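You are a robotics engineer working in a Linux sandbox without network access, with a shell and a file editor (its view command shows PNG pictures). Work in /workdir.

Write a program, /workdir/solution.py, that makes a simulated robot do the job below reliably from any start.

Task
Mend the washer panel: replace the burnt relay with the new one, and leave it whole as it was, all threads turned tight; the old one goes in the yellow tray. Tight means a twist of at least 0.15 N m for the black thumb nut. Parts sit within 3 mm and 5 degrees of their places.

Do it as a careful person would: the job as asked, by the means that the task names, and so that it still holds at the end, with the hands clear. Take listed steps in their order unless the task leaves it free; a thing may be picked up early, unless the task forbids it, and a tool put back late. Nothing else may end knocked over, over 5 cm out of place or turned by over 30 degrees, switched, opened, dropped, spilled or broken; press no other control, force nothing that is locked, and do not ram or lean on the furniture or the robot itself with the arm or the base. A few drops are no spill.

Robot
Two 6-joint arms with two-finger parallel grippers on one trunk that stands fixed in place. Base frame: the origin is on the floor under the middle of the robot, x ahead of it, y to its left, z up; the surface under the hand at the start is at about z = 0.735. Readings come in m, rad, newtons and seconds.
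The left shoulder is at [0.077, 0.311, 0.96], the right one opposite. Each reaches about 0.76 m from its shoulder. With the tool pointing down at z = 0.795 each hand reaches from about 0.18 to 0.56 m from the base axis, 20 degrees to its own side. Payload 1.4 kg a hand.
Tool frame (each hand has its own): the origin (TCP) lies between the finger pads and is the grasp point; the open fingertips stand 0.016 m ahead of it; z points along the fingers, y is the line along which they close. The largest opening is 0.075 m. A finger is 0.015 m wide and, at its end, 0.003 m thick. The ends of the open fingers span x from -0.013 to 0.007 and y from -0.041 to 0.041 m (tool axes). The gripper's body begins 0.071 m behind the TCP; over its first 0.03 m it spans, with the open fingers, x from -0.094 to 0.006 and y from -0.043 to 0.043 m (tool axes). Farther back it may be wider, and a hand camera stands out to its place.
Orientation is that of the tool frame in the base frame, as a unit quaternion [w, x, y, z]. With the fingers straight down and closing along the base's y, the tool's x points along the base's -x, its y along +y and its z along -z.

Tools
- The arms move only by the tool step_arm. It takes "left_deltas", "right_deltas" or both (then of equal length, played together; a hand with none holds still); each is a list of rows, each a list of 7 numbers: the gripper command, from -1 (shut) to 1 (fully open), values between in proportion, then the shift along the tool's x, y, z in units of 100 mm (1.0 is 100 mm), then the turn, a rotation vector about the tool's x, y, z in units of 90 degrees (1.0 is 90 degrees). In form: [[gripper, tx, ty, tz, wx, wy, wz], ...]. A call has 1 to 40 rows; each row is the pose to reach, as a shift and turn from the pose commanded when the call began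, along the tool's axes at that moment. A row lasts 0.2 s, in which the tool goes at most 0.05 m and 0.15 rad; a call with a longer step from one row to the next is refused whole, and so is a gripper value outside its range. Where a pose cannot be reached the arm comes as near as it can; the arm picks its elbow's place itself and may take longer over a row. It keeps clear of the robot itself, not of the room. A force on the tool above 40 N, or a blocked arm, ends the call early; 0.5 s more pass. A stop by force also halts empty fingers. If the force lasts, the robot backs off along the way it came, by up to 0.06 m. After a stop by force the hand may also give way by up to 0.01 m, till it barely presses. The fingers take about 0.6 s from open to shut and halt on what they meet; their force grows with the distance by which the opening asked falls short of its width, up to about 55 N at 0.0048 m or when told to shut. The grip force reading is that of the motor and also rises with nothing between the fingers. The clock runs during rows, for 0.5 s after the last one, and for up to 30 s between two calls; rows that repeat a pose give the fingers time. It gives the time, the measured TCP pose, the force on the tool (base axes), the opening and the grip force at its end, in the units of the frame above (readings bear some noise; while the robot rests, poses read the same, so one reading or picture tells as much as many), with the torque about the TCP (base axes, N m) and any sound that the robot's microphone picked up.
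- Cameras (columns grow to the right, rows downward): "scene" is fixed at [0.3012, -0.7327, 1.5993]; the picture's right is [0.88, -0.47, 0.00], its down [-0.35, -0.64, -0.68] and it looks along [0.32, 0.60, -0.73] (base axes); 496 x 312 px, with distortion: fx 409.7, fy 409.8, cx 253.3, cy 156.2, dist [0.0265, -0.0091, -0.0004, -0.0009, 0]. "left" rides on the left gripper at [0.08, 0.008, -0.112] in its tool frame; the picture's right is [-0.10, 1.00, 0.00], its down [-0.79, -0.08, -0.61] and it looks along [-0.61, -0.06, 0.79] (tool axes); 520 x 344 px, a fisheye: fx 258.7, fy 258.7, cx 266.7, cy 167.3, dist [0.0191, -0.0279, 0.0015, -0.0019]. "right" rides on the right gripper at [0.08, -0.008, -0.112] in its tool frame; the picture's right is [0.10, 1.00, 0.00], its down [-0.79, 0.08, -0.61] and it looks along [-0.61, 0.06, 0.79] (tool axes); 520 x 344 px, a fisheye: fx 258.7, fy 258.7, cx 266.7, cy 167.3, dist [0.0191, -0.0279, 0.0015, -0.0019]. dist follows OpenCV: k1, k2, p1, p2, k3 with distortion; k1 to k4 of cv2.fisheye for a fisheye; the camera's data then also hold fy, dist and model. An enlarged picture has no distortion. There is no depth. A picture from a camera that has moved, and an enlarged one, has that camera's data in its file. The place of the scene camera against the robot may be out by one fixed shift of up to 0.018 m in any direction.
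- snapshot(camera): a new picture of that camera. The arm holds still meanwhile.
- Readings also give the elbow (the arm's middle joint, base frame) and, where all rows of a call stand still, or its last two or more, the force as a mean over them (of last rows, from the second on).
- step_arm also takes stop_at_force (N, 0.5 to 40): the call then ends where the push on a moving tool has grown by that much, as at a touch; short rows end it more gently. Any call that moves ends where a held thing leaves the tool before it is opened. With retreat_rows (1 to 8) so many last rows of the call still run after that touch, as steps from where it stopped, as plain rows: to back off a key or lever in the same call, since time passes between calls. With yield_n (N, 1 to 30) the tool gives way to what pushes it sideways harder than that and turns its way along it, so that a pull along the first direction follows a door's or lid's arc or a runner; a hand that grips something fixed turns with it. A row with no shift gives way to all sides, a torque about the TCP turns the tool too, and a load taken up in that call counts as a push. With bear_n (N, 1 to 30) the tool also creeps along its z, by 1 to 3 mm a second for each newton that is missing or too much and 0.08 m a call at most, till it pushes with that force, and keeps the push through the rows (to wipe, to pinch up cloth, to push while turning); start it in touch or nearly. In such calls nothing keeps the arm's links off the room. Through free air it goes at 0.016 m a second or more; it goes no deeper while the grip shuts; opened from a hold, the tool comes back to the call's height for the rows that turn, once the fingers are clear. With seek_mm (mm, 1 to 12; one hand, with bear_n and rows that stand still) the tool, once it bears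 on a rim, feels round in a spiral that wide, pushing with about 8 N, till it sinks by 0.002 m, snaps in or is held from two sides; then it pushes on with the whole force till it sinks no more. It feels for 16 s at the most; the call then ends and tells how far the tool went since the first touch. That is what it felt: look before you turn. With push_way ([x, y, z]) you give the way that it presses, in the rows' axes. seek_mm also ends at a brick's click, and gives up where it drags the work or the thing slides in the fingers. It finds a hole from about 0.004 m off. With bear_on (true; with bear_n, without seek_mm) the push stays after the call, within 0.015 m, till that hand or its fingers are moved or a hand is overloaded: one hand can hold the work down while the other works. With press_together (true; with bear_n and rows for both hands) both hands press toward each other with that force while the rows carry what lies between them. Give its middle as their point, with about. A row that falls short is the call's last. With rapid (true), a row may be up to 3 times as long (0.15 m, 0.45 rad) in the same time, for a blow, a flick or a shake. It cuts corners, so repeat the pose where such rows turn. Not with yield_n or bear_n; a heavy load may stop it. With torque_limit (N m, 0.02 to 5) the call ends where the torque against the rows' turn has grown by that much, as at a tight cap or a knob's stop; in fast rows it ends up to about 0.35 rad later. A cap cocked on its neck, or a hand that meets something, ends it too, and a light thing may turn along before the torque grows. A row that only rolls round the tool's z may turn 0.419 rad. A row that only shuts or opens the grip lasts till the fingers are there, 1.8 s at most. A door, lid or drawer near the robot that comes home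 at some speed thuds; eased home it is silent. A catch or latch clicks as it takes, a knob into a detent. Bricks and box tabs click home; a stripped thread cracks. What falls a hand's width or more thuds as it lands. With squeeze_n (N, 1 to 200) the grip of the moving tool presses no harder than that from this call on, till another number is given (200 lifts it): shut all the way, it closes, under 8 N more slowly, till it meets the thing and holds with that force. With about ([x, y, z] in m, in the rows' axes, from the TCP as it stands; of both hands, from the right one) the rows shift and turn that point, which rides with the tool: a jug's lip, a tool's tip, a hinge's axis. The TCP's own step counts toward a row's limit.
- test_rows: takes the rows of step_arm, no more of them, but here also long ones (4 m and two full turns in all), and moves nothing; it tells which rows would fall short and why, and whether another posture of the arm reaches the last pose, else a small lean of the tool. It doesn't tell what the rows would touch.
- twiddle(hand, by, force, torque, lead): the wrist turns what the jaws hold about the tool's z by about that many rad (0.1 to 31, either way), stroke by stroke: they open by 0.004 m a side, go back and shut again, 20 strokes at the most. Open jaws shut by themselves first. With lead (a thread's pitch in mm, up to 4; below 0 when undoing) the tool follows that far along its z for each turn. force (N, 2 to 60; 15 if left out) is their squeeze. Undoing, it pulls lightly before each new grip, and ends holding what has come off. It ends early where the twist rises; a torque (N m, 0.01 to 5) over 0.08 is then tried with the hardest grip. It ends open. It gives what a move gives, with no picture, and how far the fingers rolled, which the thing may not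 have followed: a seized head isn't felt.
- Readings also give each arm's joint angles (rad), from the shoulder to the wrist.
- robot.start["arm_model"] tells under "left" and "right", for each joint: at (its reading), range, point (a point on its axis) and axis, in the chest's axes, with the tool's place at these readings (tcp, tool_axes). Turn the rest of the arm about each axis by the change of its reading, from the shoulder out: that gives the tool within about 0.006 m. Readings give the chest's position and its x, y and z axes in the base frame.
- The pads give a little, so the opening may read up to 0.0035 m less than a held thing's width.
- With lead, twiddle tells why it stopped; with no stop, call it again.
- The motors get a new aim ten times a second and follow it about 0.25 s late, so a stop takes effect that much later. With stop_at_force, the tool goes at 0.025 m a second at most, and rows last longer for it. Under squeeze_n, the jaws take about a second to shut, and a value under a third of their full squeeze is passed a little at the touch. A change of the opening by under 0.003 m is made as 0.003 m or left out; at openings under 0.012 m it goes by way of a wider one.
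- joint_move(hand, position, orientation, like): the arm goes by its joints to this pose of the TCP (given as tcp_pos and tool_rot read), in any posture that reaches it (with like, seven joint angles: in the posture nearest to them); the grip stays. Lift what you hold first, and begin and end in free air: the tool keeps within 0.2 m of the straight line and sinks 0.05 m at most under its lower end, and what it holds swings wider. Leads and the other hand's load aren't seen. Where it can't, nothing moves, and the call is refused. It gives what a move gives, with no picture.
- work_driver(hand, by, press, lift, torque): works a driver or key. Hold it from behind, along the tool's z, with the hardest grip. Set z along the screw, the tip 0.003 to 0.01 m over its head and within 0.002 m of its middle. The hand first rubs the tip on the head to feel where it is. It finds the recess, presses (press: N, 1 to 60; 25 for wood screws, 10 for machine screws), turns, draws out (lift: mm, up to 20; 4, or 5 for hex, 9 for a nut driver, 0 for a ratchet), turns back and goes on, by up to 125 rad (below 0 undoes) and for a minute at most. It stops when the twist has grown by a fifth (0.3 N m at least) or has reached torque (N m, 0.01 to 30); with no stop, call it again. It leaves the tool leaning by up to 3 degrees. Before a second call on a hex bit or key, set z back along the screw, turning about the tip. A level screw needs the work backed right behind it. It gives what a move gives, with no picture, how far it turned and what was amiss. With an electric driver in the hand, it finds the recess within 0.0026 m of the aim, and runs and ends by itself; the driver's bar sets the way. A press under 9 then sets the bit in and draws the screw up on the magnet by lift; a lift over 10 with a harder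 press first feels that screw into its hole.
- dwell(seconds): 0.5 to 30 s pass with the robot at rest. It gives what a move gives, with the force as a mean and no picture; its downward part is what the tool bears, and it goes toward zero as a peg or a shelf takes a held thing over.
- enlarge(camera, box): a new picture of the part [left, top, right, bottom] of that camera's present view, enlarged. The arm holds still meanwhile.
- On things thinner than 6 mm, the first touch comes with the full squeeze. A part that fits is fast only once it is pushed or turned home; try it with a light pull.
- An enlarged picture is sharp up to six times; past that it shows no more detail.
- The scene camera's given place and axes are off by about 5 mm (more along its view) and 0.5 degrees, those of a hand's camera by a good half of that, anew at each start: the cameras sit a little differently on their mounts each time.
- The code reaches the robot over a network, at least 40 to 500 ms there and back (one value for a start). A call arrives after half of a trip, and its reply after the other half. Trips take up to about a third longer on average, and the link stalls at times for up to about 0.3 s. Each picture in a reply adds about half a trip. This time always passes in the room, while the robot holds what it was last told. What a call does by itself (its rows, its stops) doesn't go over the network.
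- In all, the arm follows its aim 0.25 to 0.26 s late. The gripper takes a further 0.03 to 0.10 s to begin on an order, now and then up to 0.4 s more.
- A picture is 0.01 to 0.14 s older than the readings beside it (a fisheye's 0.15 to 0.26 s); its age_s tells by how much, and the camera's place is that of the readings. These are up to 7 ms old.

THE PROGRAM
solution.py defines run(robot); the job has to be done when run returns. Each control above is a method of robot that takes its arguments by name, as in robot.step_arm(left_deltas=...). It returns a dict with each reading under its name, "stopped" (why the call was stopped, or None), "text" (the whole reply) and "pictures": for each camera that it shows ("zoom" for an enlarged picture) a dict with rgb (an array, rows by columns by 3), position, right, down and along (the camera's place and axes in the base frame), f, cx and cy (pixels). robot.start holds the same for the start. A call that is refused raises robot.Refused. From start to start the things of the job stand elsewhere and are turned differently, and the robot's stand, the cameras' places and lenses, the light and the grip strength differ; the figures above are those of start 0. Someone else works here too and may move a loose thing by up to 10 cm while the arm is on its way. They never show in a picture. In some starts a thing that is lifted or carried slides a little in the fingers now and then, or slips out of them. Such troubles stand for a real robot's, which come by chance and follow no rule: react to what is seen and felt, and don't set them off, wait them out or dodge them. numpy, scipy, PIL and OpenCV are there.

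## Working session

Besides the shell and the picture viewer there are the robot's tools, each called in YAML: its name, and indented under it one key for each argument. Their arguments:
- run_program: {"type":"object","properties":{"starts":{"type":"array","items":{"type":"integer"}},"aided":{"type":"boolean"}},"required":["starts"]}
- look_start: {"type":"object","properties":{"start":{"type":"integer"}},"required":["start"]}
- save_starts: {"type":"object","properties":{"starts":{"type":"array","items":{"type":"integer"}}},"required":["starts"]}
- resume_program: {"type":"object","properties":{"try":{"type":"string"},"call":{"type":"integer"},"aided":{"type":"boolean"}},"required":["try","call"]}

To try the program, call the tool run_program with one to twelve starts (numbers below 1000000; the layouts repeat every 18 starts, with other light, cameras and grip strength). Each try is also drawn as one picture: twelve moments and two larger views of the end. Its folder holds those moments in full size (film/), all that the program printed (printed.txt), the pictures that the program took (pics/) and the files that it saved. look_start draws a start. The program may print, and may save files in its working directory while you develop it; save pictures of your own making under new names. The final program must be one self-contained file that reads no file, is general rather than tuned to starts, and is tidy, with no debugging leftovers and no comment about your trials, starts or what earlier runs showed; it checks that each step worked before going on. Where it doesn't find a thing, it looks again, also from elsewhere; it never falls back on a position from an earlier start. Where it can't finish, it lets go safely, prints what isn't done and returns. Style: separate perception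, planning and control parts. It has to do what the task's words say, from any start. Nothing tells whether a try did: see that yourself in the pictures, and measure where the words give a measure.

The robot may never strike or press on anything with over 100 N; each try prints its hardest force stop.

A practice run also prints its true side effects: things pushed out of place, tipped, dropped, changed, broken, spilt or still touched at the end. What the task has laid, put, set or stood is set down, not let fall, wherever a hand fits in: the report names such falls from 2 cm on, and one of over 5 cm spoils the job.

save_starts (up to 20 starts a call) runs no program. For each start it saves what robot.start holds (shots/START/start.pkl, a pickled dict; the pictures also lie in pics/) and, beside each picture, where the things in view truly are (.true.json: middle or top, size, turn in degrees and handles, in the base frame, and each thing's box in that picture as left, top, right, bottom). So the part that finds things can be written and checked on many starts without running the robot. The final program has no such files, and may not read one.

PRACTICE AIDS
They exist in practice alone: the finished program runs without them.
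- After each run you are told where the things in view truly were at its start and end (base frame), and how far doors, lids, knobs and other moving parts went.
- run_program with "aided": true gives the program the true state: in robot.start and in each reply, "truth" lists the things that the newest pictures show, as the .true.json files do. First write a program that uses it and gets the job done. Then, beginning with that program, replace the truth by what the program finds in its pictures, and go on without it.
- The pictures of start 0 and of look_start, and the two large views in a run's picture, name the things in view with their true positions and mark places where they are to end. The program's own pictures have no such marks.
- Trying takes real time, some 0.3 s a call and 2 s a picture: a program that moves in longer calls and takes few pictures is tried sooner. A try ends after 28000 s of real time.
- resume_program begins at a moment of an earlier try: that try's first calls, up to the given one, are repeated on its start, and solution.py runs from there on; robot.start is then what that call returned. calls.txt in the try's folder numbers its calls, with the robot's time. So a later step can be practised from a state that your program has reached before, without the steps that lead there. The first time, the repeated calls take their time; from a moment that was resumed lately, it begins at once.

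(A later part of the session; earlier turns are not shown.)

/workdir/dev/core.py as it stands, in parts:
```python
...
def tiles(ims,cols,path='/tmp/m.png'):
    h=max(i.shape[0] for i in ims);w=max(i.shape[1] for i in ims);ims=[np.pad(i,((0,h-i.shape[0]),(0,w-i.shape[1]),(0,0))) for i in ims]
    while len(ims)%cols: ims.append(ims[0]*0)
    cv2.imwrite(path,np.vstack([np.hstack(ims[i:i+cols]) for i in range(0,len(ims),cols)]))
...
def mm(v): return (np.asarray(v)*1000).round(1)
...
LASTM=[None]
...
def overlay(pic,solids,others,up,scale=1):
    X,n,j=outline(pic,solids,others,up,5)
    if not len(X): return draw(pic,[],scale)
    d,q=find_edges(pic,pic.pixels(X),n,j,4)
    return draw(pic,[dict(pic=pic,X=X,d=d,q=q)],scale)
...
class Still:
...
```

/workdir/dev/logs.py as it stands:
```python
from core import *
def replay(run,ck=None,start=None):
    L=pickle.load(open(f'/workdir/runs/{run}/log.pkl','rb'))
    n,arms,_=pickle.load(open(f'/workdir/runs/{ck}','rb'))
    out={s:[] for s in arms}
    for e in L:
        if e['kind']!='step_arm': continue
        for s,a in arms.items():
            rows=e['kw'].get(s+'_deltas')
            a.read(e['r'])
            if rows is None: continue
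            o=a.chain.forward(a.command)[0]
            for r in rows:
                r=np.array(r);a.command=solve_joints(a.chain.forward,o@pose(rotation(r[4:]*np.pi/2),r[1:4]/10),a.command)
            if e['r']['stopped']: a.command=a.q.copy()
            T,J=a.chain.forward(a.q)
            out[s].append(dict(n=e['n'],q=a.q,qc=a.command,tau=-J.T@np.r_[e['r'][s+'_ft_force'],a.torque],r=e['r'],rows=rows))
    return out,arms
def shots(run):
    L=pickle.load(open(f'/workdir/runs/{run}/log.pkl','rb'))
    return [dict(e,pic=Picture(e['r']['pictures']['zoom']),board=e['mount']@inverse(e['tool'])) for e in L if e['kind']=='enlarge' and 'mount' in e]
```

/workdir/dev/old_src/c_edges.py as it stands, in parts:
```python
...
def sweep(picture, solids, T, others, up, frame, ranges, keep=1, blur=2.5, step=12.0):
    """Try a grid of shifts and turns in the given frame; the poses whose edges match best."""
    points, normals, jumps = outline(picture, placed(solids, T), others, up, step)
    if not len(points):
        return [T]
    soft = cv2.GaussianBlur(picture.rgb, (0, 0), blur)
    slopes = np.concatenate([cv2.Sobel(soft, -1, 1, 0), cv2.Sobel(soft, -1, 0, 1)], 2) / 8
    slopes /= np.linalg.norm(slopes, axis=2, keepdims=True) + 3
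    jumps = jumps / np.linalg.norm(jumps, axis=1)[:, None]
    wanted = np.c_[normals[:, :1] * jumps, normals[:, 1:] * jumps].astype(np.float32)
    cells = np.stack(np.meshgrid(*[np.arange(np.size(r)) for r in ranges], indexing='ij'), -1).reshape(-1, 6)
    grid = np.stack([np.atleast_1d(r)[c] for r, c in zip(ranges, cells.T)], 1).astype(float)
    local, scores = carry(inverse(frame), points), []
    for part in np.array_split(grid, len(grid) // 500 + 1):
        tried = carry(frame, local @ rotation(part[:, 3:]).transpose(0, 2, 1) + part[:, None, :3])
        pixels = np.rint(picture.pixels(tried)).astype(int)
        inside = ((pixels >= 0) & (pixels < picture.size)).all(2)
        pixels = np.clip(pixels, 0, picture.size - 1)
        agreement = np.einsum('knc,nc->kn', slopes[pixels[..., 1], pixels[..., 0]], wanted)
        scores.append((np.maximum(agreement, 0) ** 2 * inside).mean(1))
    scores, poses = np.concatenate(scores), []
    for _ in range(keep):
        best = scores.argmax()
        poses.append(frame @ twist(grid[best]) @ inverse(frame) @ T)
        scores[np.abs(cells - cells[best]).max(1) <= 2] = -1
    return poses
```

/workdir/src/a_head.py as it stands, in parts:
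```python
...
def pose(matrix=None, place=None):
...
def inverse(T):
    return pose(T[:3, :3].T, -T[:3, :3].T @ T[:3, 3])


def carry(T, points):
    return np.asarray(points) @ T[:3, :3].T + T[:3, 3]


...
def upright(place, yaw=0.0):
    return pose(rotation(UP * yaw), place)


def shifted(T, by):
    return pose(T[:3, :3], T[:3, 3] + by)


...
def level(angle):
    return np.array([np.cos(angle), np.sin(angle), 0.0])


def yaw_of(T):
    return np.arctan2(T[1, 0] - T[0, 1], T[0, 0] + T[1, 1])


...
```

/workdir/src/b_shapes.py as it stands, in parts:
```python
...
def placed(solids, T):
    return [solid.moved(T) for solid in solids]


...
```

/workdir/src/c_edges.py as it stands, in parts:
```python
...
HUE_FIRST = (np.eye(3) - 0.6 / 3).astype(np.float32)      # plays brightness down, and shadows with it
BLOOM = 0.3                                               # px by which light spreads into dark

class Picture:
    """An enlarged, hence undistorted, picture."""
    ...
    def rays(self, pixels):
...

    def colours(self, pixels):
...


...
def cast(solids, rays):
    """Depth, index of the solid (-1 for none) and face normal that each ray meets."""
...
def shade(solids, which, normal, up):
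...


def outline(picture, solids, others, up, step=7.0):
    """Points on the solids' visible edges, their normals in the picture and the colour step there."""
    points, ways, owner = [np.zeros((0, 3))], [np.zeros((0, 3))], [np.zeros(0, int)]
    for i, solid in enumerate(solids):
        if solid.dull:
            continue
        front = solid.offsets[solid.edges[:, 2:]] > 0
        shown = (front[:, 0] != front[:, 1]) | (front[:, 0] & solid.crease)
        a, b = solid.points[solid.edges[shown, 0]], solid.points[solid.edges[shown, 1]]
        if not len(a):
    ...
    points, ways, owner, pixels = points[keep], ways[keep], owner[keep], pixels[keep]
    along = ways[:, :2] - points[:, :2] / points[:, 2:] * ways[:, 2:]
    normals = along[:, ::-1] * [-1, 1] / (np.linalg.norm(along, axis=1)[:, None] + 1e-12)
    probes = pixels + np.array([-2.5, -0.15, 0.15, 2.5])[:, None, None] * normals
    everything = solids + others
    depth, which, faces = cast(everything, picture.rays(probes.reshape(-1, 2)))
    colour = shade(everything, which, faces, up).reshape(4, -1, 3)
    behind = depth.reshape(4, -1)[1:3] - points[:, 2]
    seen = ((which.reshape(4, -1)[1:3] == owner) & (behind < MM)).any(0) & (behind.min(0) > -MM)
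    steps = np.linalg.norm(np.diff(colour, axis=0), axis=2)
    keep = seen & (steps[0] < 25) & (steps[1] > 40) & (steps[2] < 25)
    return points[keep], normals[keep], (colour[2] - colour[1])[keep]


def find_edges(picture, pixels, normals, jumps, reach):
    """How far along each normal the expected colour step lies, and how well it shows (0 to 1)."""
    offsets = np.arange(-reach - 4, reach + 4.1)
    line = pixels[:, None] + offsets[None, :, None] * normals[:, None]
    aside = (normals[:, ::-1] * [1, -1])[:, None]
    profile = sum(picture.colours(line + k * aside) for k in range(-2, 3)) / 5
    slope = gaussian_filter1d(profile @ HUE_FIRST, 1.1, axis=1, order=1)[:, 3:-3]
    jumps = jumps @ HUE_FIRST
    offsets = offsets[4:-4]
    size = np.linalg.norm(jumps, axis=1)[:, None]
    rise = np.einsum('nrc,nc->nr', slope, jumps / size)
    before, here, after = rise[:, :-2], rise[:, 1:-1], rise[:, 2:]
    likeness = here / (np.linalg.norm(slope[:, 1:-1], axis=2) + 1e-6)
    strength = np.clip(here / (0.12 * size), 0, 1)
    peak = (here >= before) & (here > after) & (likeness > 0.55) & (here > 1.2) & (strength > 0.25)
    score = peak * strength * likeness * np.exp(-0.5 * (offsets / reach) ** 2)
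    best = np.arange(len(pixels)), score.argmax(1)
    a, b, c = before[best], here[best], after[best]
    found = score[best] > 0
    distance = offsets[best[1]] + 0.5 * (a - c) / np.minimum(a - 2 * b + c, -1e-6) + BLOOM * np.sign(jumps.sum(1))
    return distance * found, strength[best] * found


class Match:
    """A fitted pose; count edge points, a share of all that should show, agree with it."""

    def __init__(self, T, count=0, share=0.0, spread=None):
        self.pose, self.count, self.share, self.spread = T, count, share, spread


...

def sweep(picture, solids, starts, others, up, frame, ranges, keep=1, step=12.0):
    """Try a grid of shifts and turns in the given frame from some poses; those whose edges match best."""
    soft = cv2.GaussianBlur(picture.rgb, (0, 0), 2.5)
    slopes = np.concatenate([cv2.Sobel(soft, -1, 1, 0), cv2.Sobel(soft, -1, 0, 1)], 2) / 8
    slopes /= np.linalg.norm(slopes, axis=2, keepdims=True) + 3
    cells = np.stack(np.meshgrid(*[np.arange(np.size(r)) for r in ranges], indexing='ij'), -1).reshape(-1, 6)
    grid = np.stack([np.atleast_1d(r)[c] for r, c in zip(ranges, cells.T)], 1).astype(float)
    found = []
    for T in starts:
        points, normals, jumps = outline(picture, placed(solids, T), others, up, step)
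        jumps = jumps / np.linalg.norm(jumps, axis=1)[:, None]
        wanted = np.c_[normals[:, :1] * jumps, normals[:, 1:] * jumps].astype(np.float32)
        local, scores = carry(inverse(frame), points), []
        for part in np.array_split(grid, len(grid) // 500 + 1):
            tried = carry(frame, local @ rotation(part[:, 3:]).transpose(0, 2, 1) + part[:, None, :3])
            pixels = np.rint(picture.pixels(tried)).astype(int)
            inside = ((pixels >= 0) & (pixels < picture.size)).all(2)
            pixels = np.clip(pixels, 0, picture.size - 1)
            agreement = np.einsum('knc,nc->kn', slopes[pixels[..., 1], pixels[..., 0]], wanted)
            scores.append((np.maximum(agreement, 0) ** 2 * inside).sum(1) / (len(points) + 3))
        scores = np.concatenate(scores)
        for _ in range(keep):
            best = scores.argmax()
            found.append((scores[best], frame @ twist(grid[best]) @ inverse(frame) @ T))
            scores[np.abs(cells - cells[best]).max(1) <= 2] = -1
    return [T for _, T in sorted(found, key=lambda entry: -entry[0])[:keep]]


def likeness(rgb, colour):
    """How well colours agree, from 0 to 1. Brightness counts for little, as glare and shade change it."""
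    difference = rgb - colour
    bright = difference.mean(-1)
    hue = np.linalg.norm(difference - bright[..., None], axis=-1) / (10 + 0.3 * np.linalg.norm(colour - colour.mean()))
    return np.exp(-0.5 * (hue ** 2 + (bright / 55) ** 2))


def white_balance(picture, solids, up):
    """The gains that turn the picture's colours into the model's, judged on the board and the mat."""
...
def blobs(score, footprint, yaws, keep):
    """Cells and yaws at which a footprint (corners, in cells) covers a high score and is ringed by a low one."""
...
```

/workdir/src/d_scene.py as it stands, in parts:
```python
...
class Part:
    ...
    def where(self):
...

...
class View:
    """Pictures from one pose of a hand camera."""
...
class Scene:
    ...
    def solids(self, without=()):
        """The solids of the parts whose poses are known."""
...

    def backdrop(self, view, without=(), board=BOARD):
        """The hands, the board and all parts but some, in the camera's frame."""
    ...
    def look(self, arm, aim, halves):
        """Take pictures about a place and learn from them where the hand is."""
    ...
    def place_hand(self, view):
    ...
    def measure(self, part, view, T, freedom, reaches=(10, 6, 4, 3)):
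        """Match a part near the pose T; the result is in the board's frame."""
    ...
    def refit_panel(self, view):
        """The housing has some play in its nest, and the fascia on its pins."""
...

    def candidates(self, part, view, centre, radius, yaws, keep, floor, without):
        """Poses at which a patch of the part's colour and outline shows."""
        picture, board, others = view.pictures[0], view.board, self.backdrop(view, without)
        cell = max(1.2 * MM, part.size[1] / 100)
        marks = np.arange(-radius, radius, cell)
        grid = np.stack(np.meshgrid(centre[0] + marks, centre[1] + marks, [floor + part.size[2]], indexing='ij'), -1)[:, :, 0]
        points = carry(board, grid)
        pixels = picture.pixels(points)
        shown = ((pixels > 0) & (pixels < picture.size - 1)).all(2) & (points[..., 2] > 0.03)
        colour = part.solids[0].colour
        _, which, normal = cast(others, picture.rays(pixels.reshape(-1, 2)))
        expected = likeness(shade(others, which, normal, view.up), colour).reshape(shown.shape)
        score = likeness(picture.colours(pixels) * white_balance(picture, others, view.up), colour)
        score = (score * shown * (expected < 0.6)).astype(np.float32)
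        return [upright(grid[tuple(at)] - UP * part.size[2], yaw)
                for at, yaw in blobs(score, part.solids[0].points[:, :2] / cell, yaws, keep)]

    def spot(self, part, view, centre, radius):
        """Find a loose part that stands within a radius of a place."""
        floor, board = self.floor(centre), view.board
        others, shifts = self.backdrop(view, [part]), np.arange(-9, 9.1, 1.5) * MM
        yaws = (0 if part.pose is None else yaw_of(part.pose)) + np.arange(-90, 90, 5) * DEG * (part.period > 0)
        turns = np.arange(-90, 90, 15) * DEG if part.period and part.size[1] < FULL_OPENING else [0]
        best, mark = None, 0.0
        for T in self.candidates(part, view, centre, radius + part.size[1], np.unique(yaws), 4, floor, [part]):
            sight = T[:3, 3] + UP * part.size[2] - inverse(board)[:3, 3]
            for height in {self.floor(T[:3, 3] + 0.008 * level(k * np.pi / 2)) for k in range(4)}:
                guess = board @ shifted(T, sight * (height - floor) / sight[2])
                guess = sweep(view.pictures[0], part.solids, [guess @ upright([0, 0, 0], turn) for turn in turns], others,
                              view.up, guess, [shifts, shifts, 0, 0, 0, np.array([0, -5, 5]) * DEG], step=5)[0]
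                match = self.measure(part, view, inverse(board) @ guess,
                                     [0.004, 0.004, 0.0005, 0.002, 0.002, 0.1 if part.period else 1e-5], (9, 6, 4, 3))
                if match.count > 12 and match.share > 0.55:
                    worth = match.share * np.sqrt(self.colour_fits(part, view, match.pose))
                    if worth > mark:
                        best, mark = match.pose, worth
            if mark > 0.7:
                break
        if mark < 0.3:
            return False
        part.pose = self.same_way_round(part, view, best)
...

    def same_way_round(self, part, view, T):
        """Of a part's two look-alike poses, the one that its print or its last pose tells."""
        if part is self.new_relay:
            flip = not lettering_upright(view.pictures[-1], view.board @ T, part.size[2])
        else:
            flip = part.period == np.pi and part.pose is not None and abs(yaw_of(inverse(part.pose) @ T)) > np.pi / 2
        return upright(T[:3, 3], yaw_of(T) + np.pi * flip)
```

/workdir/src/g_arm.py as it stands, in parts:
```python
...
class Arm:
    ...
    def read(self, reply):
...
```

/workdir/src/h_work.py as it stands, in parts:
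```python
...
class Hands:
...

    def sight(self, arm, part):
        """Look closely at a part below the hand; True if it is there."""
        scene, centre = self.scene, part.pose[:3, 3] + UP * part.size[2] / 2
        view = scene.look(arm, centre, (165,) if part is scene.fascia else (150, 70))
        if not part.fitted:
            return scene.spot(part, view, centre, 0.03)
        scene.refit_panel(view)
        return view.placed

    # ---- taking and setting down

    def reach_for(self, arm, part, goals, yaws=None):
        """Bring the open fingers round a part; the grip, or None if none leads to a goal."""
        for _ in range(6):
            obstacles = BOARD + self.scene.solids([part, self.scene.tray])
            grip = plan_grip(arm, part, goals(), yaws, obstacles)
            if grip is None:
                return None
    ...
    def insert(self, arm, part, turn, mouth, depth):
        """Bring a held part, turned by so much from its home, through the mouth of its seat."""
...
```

View /tmp/m.png

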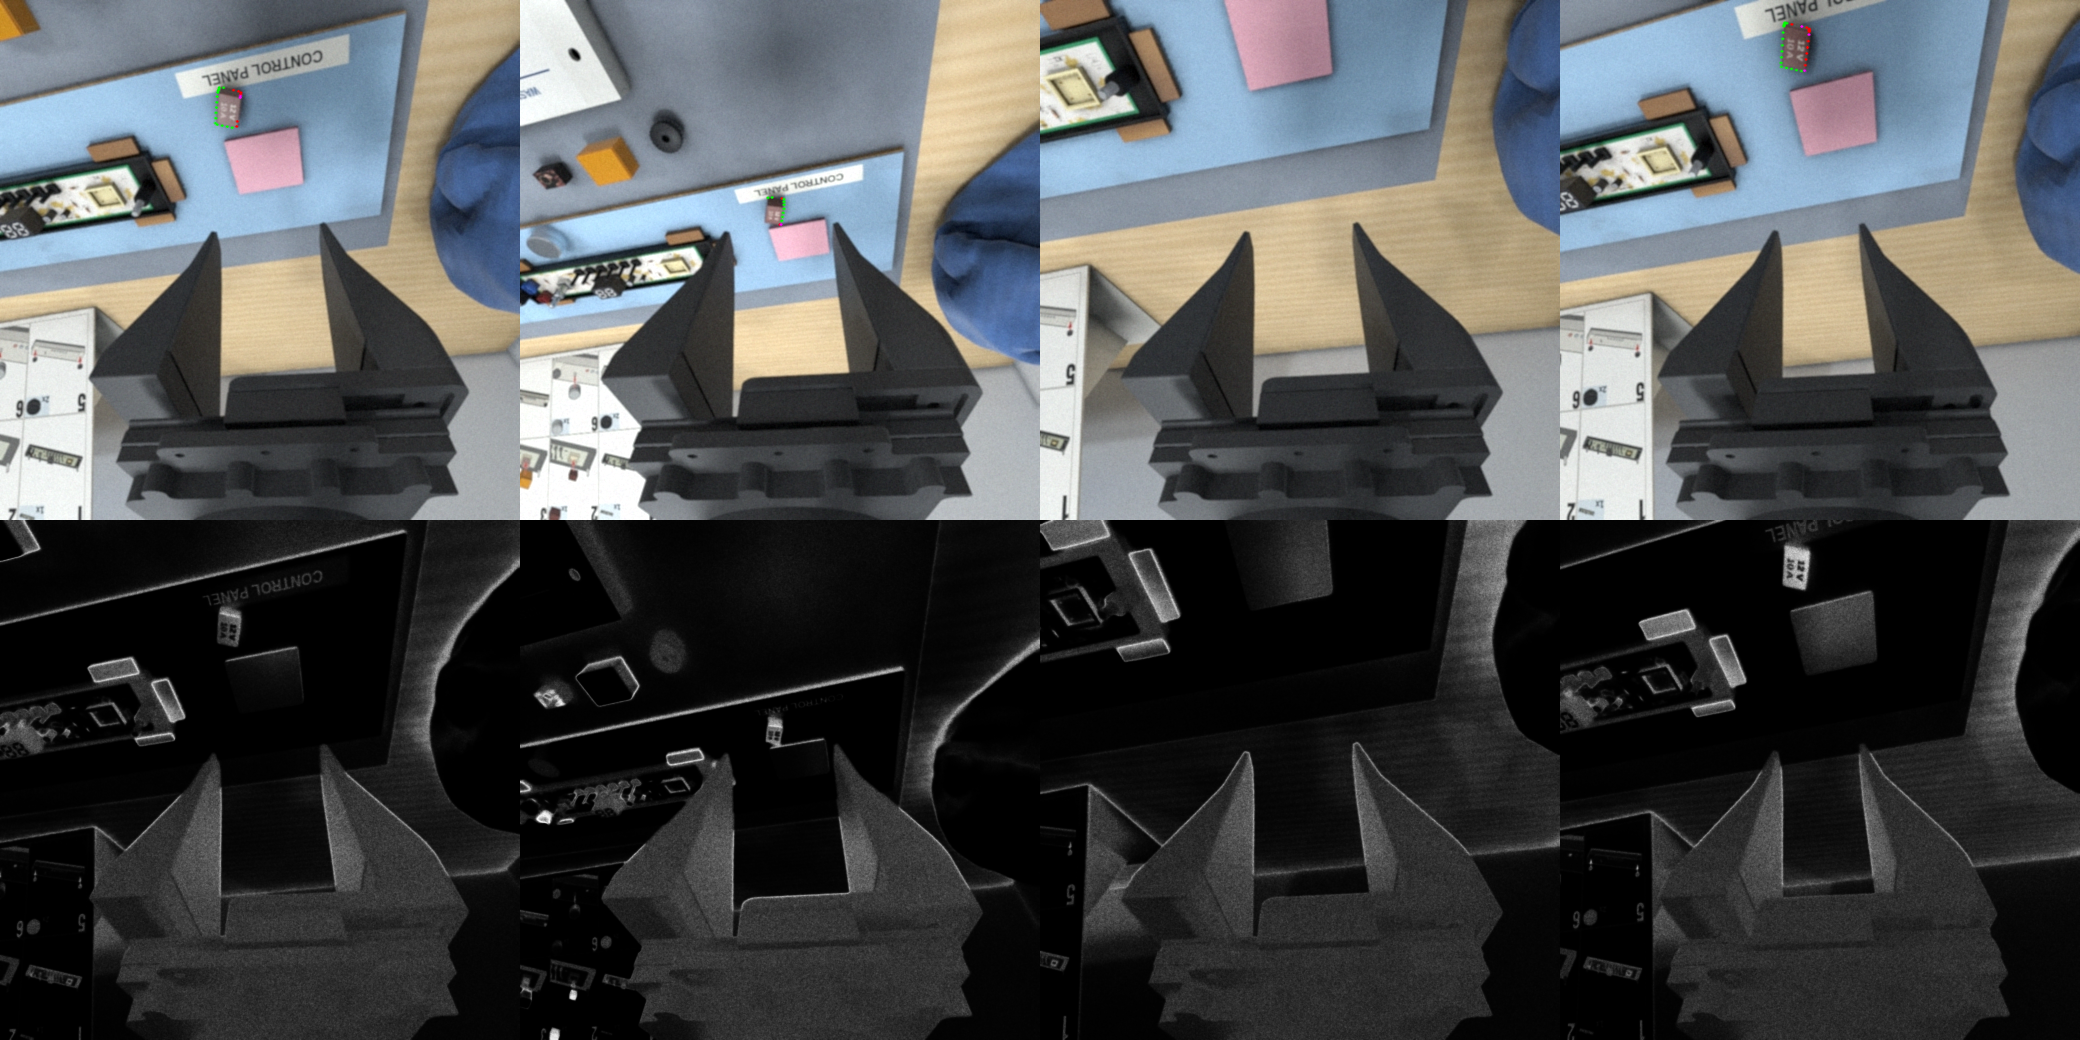

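```bash
cd /workdir; cat > tools/ed.py <<'E'
def sub(f,a,b):
    f='/workdir/src/'+f;s=open(f).read();assert s.count(a)==1,(f,a,s.count(a));open(f,'w').write(s.replace(a,b))
def between(f,a,b,new):
    f='/workdir/src/'+f;s=open(f).read();assert s.count(a)==1,(f,a,s.count(a));i=s.index(a);j=s.index(b,i+1) if b else len(s);open(f,'w').write(s[:i]+new+s[j:])
E
python - <<'E'
import sys;sys.path.insert(0,'/workdir/tools')
from ed import *
sub('c_edges.py','keep=1, step=12.0):','keep=1, step=12.0, blur=2.5):')
sub('c_edges.py',"soft = cv2.GaussianBlur(picture.rgb, (0, 0), 2.5)","soft = cv2.GaussianBlur(picture.rgb, (0, 0), blur)")
sub('c_edges.py',"keepdims=True) + 3\n","keepdims=True) + 7.5 / blur\n")
between('d_scene.py','    def candidates(','    def same_way_round','''    def candidates(self, part, view, centre, radius, yaws, keep, floor, without):
        """Poses at which a patch of the part's colour and outline shows that nothing else accounts for."""
        picture, others = view.pictures[0], self.backdrop(view, without)
        cell = max(1.2 * MM, part.size[1] / 100)
        marks = np.arange(-radius, radius, cell)
        grid = np.stack(np.meshgrid(centre[0] + marks, centre[1] + marks, [floor + part.size[2]], indexing='ij'), -1)[:, :, 0]
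        points = carry(view.board, grid)
        pixels = picture.pixels(points)
        shown = ((pixels > 0) & (pixels < picture.size - 1)).all(2) & (points[..., 2] > 0.03)
        _, which, normal = cast(others, picture.rays(pixels.reshape(-1, 2)))
        seen = cv2.blur(picture.colours(pixels), (2, 2)) * white_balance(picture, others, view.up)
        usual = likeness(seen, shade(others, which, normal, view.up).reshape(seen.shape))
        alike = likeness(seen, part.solids[0].colour)
        score = (shown * alike / (alike + cv2.dilate(usual, np.ones((3, 3))) + 0.2)).astype(np.float32)
        return [upright(grid[tuple(at)] - UP * part.size[2], yaw)
                for at, yaw in blobs(score, part.solids[0].points[:, :2] / cell, yaws, keep)]

    def spot(self, part, view, centre, radius):
        """Find a loose part that stands within a radius of a place."""
        floor, gains = self.floor(centre), white_balance(view.pictures[0], self.backdrop(view), view.up)
        yaws = (0 if part.pose is None else yaw_of(part.pose)) + np.arange(-90, 90, 5) * DEG * (part.period > 0)
        for T in self.candidates(part, view, centre, radius + part.size[1], np.unique(yaws), 3, floor, [part]):
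            aim = carry(view.board @ T, UP * part.size[2] / 2)
            half = int(view.arm.camera_data['f'] * (part.size[1] * 0.7 + 0.012) / np.linalg.norm(aim))
            close = View(view.arm, [view.arm.picture(aim, max(half, 35))] if half < 130 else view.pictures[:1])
            match = self.stand(part, close, T)
            if match.count > 25 and match.share > 0.5 and self.colour_fits(part, close, match.pose, gains):
                part.pose = self.same_way_round(part, close, match.pose)
                return True
        return False

    def stand(self, part, view, T):
        """The best match of a part that shows about where it would at T, on whatever lies there."""
        picture, board, others = view.pictures[0], view.board, self.backdrop(view, [part])
        sight = T[:3, 3] + UP * part.size[2] - inverse(board)[:3, 3]
        blur, shifts = max(2.5, MM * picture.f / np.linalg.norm(sight)), np.arange(-10.5, 11, 1.5) * MM
        turns = np.arange(-90, 90, 15) * DEG if part.period and part.size[1] < FULL_OPENING else [0]
        matches = []
        for height in {self.floor(T[:3, 3] + 0.01 * level(k * np.pi / 2)) for k in range(4)}:
            guess = board @ shifted(T, sight * (height - T[2, 3]) / sight[2])
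            guess = sweep(picture, part.solids, [guess @ upright([0, 0, 0], turn) for turn in turns], others, view.up,
                          guess, [shifts, shifts, 0, 0, 0, np.array([0, -5, 5]) * DEG], step=2 * blur, blur=blur)[0]
            matches.append(self.measure(part, view, inverse(board) @ guess,
                                        [0.004, 0.004, 0.0005, 0.002, 0.002, 0.1 if part.period else 1e-5], (14, 9, 6, 5)))
        return max(matches, key=lambda match: match.share + 0.1 * (abs(match.pose[2, 3] - self.floor(match.pose[:3, 3])) < 0.003))

    @staticmethod
    def colour_fits(part, view, T, gains):
        picture, top = view.pictures[0], part.solids[0].points * [0.85, 0.85, 0] + UP * part.size[2]
        pixels = picture.pixels(carry(view.board @ T, np.vstack([top, top * [0.85, 0.85, 1]])))
        return np.median(likeness(picture.colours(pixels[None])[0] * gains, part.solids[0].colour)) > 0.1

''')
sub('c_edges.py',"""    hue = np.linalg.norm(difference - bright[..., None], axis=-1) / (10 + 0.3 * np.linalg.norm(colour - colour.mean()))
""","""    strength = np.linalg.norm(colour - colour.mean(-1, keepdims=True), axis=-1)
    hue = np.linalg.norm(difference - bright[..., None], axis=-1) / (10 + 0.3 * strength)
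""")
between('h_work.py','    def sight(','    # ---- taking','''    def sight(self, arm, part):
        """Look closely at a part below the hand; True if it is there."""
        scene, centre = self.scene, part.pose[:3, 3] + UP * part.size[2] / 2
        view = scene.look(arm, centre, (150, 70) if part.fitted and part is not scene.fascia else (165,))
        if not part.fitted:
            return scene.spot(part, view, centre, 0.03)
        scene.refit_panel(view)
        return view.placed

''')
E
cat > /tmp/f3.py <<'E'
import sys;sys.path.insert(0,'/workdir/dev')
from logs import *
import time
S=shots('024_start9');ims=[]
def mk(e):
    a=Still(e['kw']['camera'],e['tool'],e['opening'],e['mount']);sc=Scene([a]);sc.fascia.fitted=False
    for p in sc.parts[1:]: p.pose=None
    return a,sc
def fake(pic):
    def f(aim,half):
        k=165/half;c=pic.pixels(np.array(aim));M=np.array([[k,0,260-k*c[0]],[0,k,260-k*c[1]]])
        return Picture(dict(rgb=cv2.warpAffine(pic.rgb,M,(520,520),flags=cv2.INTER_CUBIC),f=pic.f*k,cx=260+k*(pic.centre[0]-c[0]),cy=260+k*(pic.centre[1]-c[1])))
    return f
for i,e in enumerate(S[:16]):
    if e['kw']['box'][2]-e['kw']['box'][0]<200: continue
    a,sc=mk(e);pics=[e['pic']]
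    v=View(a,pics);p=sc.new_relay;t=time.time()
    class C: 
        def doubt(s): return .003,.01
        def learn(s,T,sp): a.tool=T
        def loosen(s): pass
    a.calibration=C();sc.place_hand(v);a.picture=fake(e['pic']);a.camera_data=dict(f=258)
    print([(mm(c[:3,3]).round().tolist(),round(yaw_of(c)/DEG)) for c in sc.candidates(p,v,np.array([-.05,.22,0]),.15,np.arange(-90,90,5)*DEG,3,.009,[p])])
    r=sc.spot(p,v,np.array([-.05,.22,0]),.13);print(e['n'],len(pics),round(time.time()-t,2),LASTM[0].share if LASTM[0] else None)
E
python /tmp/f3.py
```

```text
  [0] look l n=315 s=0.94 [-1.9 -0.6  1.1  1.7 -4.8  4.3]
[([-52.0, 214.0, 9.0], 65), ([89.0, 357.0, 9.0], 0), ([-118.0, 110.0, 9.0], 70)]
     spot new relay False  true 
423 1 1.3 0.05319148936170213
  [0] look l n=244 s=0.97 [-2.2 -0.3  0.5  1.  -6.9  5.9]
[([-58.0, 215.0, 9.0], 70), ([-138.0, 108.0, 9.0], -90), ([4.0, 360.0, 9.0], -90)]
     spot new relay True (array([-50.4, 211.7,   9.2]), 69) true 
425 1 1.02 0.5675675675675675
  [0] look l n=181 s=0.91 [ 0.3 -1.7  0.6  1.2  1.5 -2.7]
[([12.0, 356.0, 9.0], -10), ([87.0, 360.0, 9.0], -90), ([33.0, 357.0, 9.0], 0)]
     spot new relay False  true 
427 1 1.27 0.024844720496894408
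  [0] look l n=154 s=0.92 [-0.1 -0.2  3.2  1.2  6.5  3.7]
[([-51.0, 215.0, 9.0], 65), ([6.0, 154.0, 9.0], 20), ([14.0, 360.0, 9.0], -90)]
     spot new relay True (array([-50.4, 211.4,   9.1]), 68) true 
429 1 1.05 0.6707317073170732
  [0] look l n=422 s=0.94 [-1.5  0.4  0.3  0.7 -6.9  0.6]
[([-51.0, 210.0, 9.0], 70), ([-38.0, 119.0, 9.0], 5), ([-38.0, 104.0, 9.0], 0)]
     spot new relay True (array([-50.5, 212. ,   9. ]), 69) true 
431 1 1.15 0.7049180327868853
  [0] look l n=286 s=0.91 [  1.   -0.4   1.3 -10.3  -8.8  -0.6]
[([-52.0, 208.0, 9.0], -25), ([30.0, 333.0, 9.0], 65), ([-26.0, 340.0, 9.0], 65)]
     spot new relay True (array([-50.7, 212.4,   9.2]), 69) true 
433 1 1.14 0.7924528301886793
  [0] look l n=314 s=0.96 [-1.6  0.4  0.6  2.3 -4.9  2.5]
[([-55.0, 214.0, 9.0], 65), ([-132.0, 110.0, 9.0], 65), ([27.0, 360.0, 9.0], -90)]
     spot new relay False  true 
436 1 1.1 0.007936507936507936
  [0] look l n=155 s=0.95 [-1.   1.  -1.7 -2.6 -7.3  0.7]
[([-60.0, 215.0, 9.0], 70), ([-144.0, 108.0, 9.0], -90), ([-14.0, 360.0, 9.0], -90)]
     spot new relay True (array([-47.4, 211.3,   9. ]), 69) true 
438 1 1.0 0.49514563106796117
  [0] look l n=249 s=0.92 [-1.  -1.4  1.1  5.7 -2.   0.9]
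[([-50.0, 214.0, 9.0], 70), ([90.0, 357.0, 9.0], 0), ([4.0, 146.0, 9.0], -90)]
     spot new relay False  true 
440 1 1.33 0.09836065573770492
  [0] look l n=279 s=0.93 [ 0.6 -0.4  1.  -9.4 -8.  -0.7]
[([-52.0, 209.0, 9.0], -25), ([40.0, 338.0, 9.0], 65), ([-20.0, 339.0, 9.0], 75)]
     spot new relay True (array([-50.7, 212.3,   9.2]), 68) true 
442 1 1.13 0.8862559241706162
  [0] look l n=315 s=0.96 [-1.4  0.8  0.4  2.8 -4.7  3.4]
[([-55.0, 214.0, 9.0], 65), ([-132.0, 110.0, 9.0], 65), ([29.0, 360.0, 9.0], -90)]
     spot new relay False  true 
445 1 1.31 0.034482758620689655
  [0] look l n=140 s=0.95 [-0.8  0.3 -1.3 -2.9 -7.3 -0.1]
[([-56.0, 214.0, 9.0], 70), ([-144.0, 110.0, 9.0], -70), ([-13.0, 360.0, 9.0], -90)]
     spot new relay False  true 
447 1 1.3 0.009523809523809525
  [0] look l n=246 s=0.93 [-0.7 -1.   1.3  7.9 -2.4  2.5]
[([-50.0, 213.0, 9.0], 70), ([90.0, 357.0, 9.0], 0), ([4.0, 146.0, 9.0], -90)]
     spot new relay False  true 
449 1 1.46 0.0782122905027933
  [0] look l n=279 s=0.91 [ 0.5 -0.5  0.6 -8.6 -7.1 -1. ]
[([-52.0, 208.0, 9.0], -25), ([36.0, 334.0, 9.0], 65), ([-20.0, 338.0, 9.0], 75)]
     spot new relay True (array([-50.7, 212.4,   9.1]), 68) true 
451 1 1.17 0.84688995215311
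```

```bash
cd /workdir; cat > /tmp/f4.py <<'E'
exec(open('/tmp/f3.py').read().split('for i,e in')[0])
S={e['n']:e for e in S}
for n in (423,440,438,429):
    e=S[n];a,sc=mk(e)
    v=View(a,[e['pic']]);p=sc.new_relay
    class C: 
        def doubt(s): return .003,.01
        def learn(s,T,sp): a.tool=T
        def loosen(s): pass
    a.calibration=C();sc.place_hand(v)
    T=upright([-.0504,.212,.009],69*DEG)
    c=View(a,[fake(e['pic'])(carry(v.board@T,UP*.008),35)])
    m=sc.stand(p,c,T);print(m.count,m.share,mm(m.pose[:3,3]),yaw_of(m.pose)/DEG)
    ims.append(overlay(c.pictures[0],placed(p.solids,v.board@m.pose),sc.backdrop(v,[p]),v.up))
tiles(ims,4)
E
python /tmp/f4.py
```

```text
  [0] look l n=315 s=0.94 [-1.9 -0.6  1.1  1.7 -4.8  4.3]
51 0.3090909090909091 [-50.4 211.3   9. ] 66.37260795645996
  [0] look l n=249 s=0.92 [-1.  -1.4  1.1  5.7 -2.   0.9]
44 0.2328042328042328 [-51.1 214.3   9.2] -22.9582141038086
  [0] look l n=155 s=0.95 [-1.   1.  -1.7 -2.6 -7.3  0.7]
52 0.5148514851485149 [-47.3 211.3   9.1] 68.83953306020284
  [0] look l n=154 s=0.92 [-0.1 -0.2  3.2  1.2  6.5  3.7]
109 0.6687116564417178 [-50.4 211.4   9.2] 68.35970857106146
```

View /tmp/m.png

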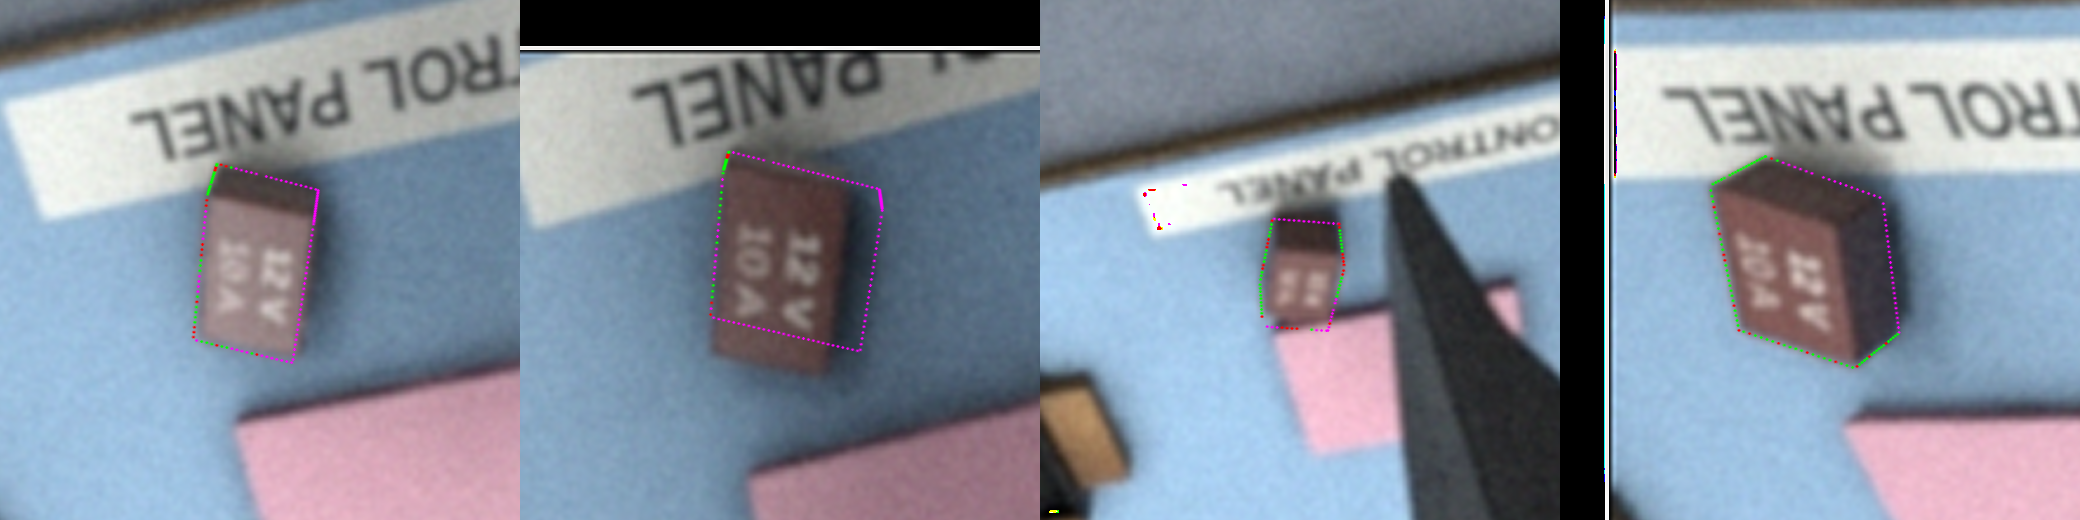

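```bash
cd /workdir; cp -r src /tmp/src_before; python - <<'E'
import sys;sys.path.insert(0,'/workdir/tools')
from ed import *
sub('c_edges.py','''    """Points on the solids' visible edges, their normals in the picture and the colour step there."""''','''    """Points on the solids' visible edges, their normals in the picture and the colour steps there.

    Each has two steps: with what lies behind the edge lit, and in shadow.
    """''')
sub('c_edges.py','''    seen = ((which.reshape(4, -1)[1:3] == owner) & (behind < MM)).any(0) & (behind.min(0) > -MM)
''','''    own = (which.reshape(4, -1)[1:3] == owner) & (behind < MM)
''')
sub('c_edges.py','''    keep = seen & (steps[0] < 25) & (steps[1] > 40) & (steps[2] < 25)
    return points[keep], normals[keep], (colour[2] - colour[1])[keep]
''','''    keep = own.any(0) & (behind.min(0) > -MM) & (steps[0] < 25) & (steps[1] > 40) & (steps[2] < 25)
    dimmed = colour[1:3] * np.where(own, 1, SHADOW)[..., None]
    return points[keep], normals[keep], np.stack([colour[2] - colour[1], dimmed[1] - dimmed[0]], 1)[keep]
''')
sub('c_edges.py',"BLOOM = 0.3 ","SHADOW = 0.45                                             # share of the light left in a shadow\nBLOOM = 0.3 ")
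between('c_edges.py','    jumps = jumps @ HUE_FIRST\n','class Match','''    jumps = jumps @ HUE_FIRST
    offsets = offsets[4:-4]
    size = np.linalg.norm(jumps, axis=2, keepdims=True) + 1e-6
    rise = np.einsum('nrc,nkc->nkr', slope, jumps / size)
    before, here, after = rise[..., :-2], rise[..., 1:-1], rise[..., 2:]
    likeness = here / (np.linalg.norm(slope[:, None, 1:-1], axis=3) + 1e-6)
    strength = np.clip(here / (0.12 * np.maximum(size, [[0], [40]])), 0, 1)
    peak = (here >= before) & (here > after) & (likeness > [[0.55], [0.7]]) & (here > 1.2) & (strength > 0.25)
    strength *= [[1], [0.7]]
    score = peak * strength * likeness * np.exp(-0.5 * (offsets / reach) ** 2)
    best = np.arange(len(pixels)), *np.unravel_index(score.reshape(len(pixels), -1).argmax(1), score.shape[1:])
    a, b, c = before[best], here[best], after[best]
    found = score[best] > 0
    distance = offsets[best[2]] + 0.5 * (a - c) / np.minimum(a - 2 * b + c, -1e-6) + BLOOM * np.sign(jumps[:, 0].sum(1))
    return distance * found, strength[best] * found


''')
sub('c_edges.py',"cv2.GaussianBlur(picture.rgb, (0, 0), blur)","cv2.GaussianBlur(picture.rgb @ HUE_FIRST, (0, 0), blur)")
sub('c_edges.py',"+ 7.5 / blur","+ 4 / blur")
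sub('c_edges.py','''        jumps = jumps / np.linalg.norm(jumps, axis=1)[:, None]
        wanted = np.c_[normals[:, :1] * jumps, normals[:, 1:] * jumps].astype(np.float32)
''','''        jumps = jumps @ HUE_FIRST
        jumps *= [[1], [0.85]] / (np.linalg.norm(jumps, axis=2, keepdims=True) + 1e-6)
        wanted = np.concatenate([normals[:, None, :1] * jumps, normals[:, None, 1:] * jumps], 2).astype(np.float32)
''')
sub('c_edges.py','''            agreement = np.einsum('knc,nc->kn', slopes[pixels[..., 1], pixels[..., 0]], wanted)
''','''            there = slopes[pixels[..., 1], pixels[..., 0]]
            agreement = np.maximum(*[np.einsum('knc,nc->kn', there, wanted[:, k]) for k in range(2)])
''')
E
python /tmp/f4.py;python /tmp/f3.py | grep -v '^\[(' | paste - - - | cut -c1-170
```

```text
  [0] look l n=316 s=0.94 [-1.9 -0.6  1.1  1.7 -4.7  4.3]
113 0.6807228915662651 [-50.7 211.7   9.2] 66.82380867848285
  [0] look l n=245 s=0.91 [-1.1 -1.4  1.1  5.8 -2.1  1.2]
120 0.6349206349206349 [-50.5 211.6   9.2] 67.9546842940281
  [0] look l n=155 s=0.95 [-1.   1.  -1.8 -2.7 -7.3  0.7]
53 0.5145631067961165 [-46.9 211.1   9.2] 69.19820611421049
  [0] look l n=156 s=0.93 [-0.1 -0.2  3.2  1.2  6.5  3.8]
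126 0.7730061349693251 [-50.4 211.4   9.1] 68.94496521850489
  [0] look l n=316 s=0.94 [-1.9 -0.6  1.1  1.7 -4.7  4.3]	     spot new relay True (array([-50.7, 211.7,   9.2]), 67) true 	423 1 1.1 0.6626506024096386
  [0] look l n=245 s=0.97 [-2.1 -0.3  0.5  1.  -6.9  5.9]	     spot new relay True (array([-50.3, 211.8,   9.2]), 70) true 	425 1 0.97 0.8073394495412844
  [0] look l n=184 s=0.92 [ 0.2 -1.7  0.6  1.3  1.4 -2.7]	     spot new relay False  true 	427 1 1.2 0.20121951219512196
  [0] look l n=156 s=0.93 [-0.1 -0.2  3.2  1.2  6.5  3.8]	     spot new relay True (array([-50.4, 211.5,   9.1]), 69) true 	429 1 1.01 0.7839506172839507
  [0] look l n=422 s=0.94 [-1.5  0.4  0.3  0.6 -6.9  0.6]	     spot new relay True (array([-50.4, 212. ,   9. ]), 68) true 	431 1 1.2 0.8021978021978022
  [0] look l n=290 s=0.92 [  1.   -0.4   1.3 -10.4  -8.7  -0.6]	     spot new relay True (array([-50.7, 212.4,   9.3]), 69) true 	433 1 1.3 0.9811320754716981
  [0] look l n=315 s=0.96 [-1.6  0.4  0.6  2.4 -4.9  2.5]	     spot new relay True (array([-50.4, 211.8,   9. ]), 68) true 	436 1 1.12 0.8345864661654135
  [0] look l n=155 s=0.95 [-1.   1.  -1.8 -2.7 -7.3  0.7]	     spot new relay True (array([-49.3, 211.8,   9. ]), 69) true 	438 1 1.0 0.5294117647058824
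  [0] look l n=245 s=0.91 [-1.1 -1.4  1.1  5.8 -2.1  1.2]	     spot new relay True (array([-50.5, 211.6,   9.2]), 68) true 	440 1 1.0 0.6402116402116402
  [0] look l n=280 s=0.93 [ 0.6 -0.4  1.  -9.5 -8.  -0.7]	     spot new relay True (array([-50.7, 212.3,   9.3]), 68) true 	442 1 1.19 0.985781990521327
  [0] look l n=315 s=0.96 [-1.4  0.8  0.4  2.8 -4.7  3.4]	     spot new relay True (array([-50.5, 212. ,   9. ]), 68) true 	445 1 1.11 0.7835820895522388
  [0] look l n=142 s=0.95 [-0.8  0.3 -1.3 -2.9 -7.3 -0.1]	     spot new relay True (array([-49.9, 211.7,   9.2]), 69) true 	447 1 1.1 0.625
  [0] look l n=242 s=0.92 [-0.6 -1.   1.3  7.9 -2.1  2.7]	     spot new relay True (array([-50.4, 211.6,   9.2]), 69) true 	449 1 1.06 0.5376344086021505
  [0] look l n=284 s=0.93 [ 0.5 -0.5  0.6 -8.6 -7.1 -1. ]	     spot new relay True (array([-50.7, 212.5,   9.2]), 68) true 	451 1 1.2 0.9952153110047847
```

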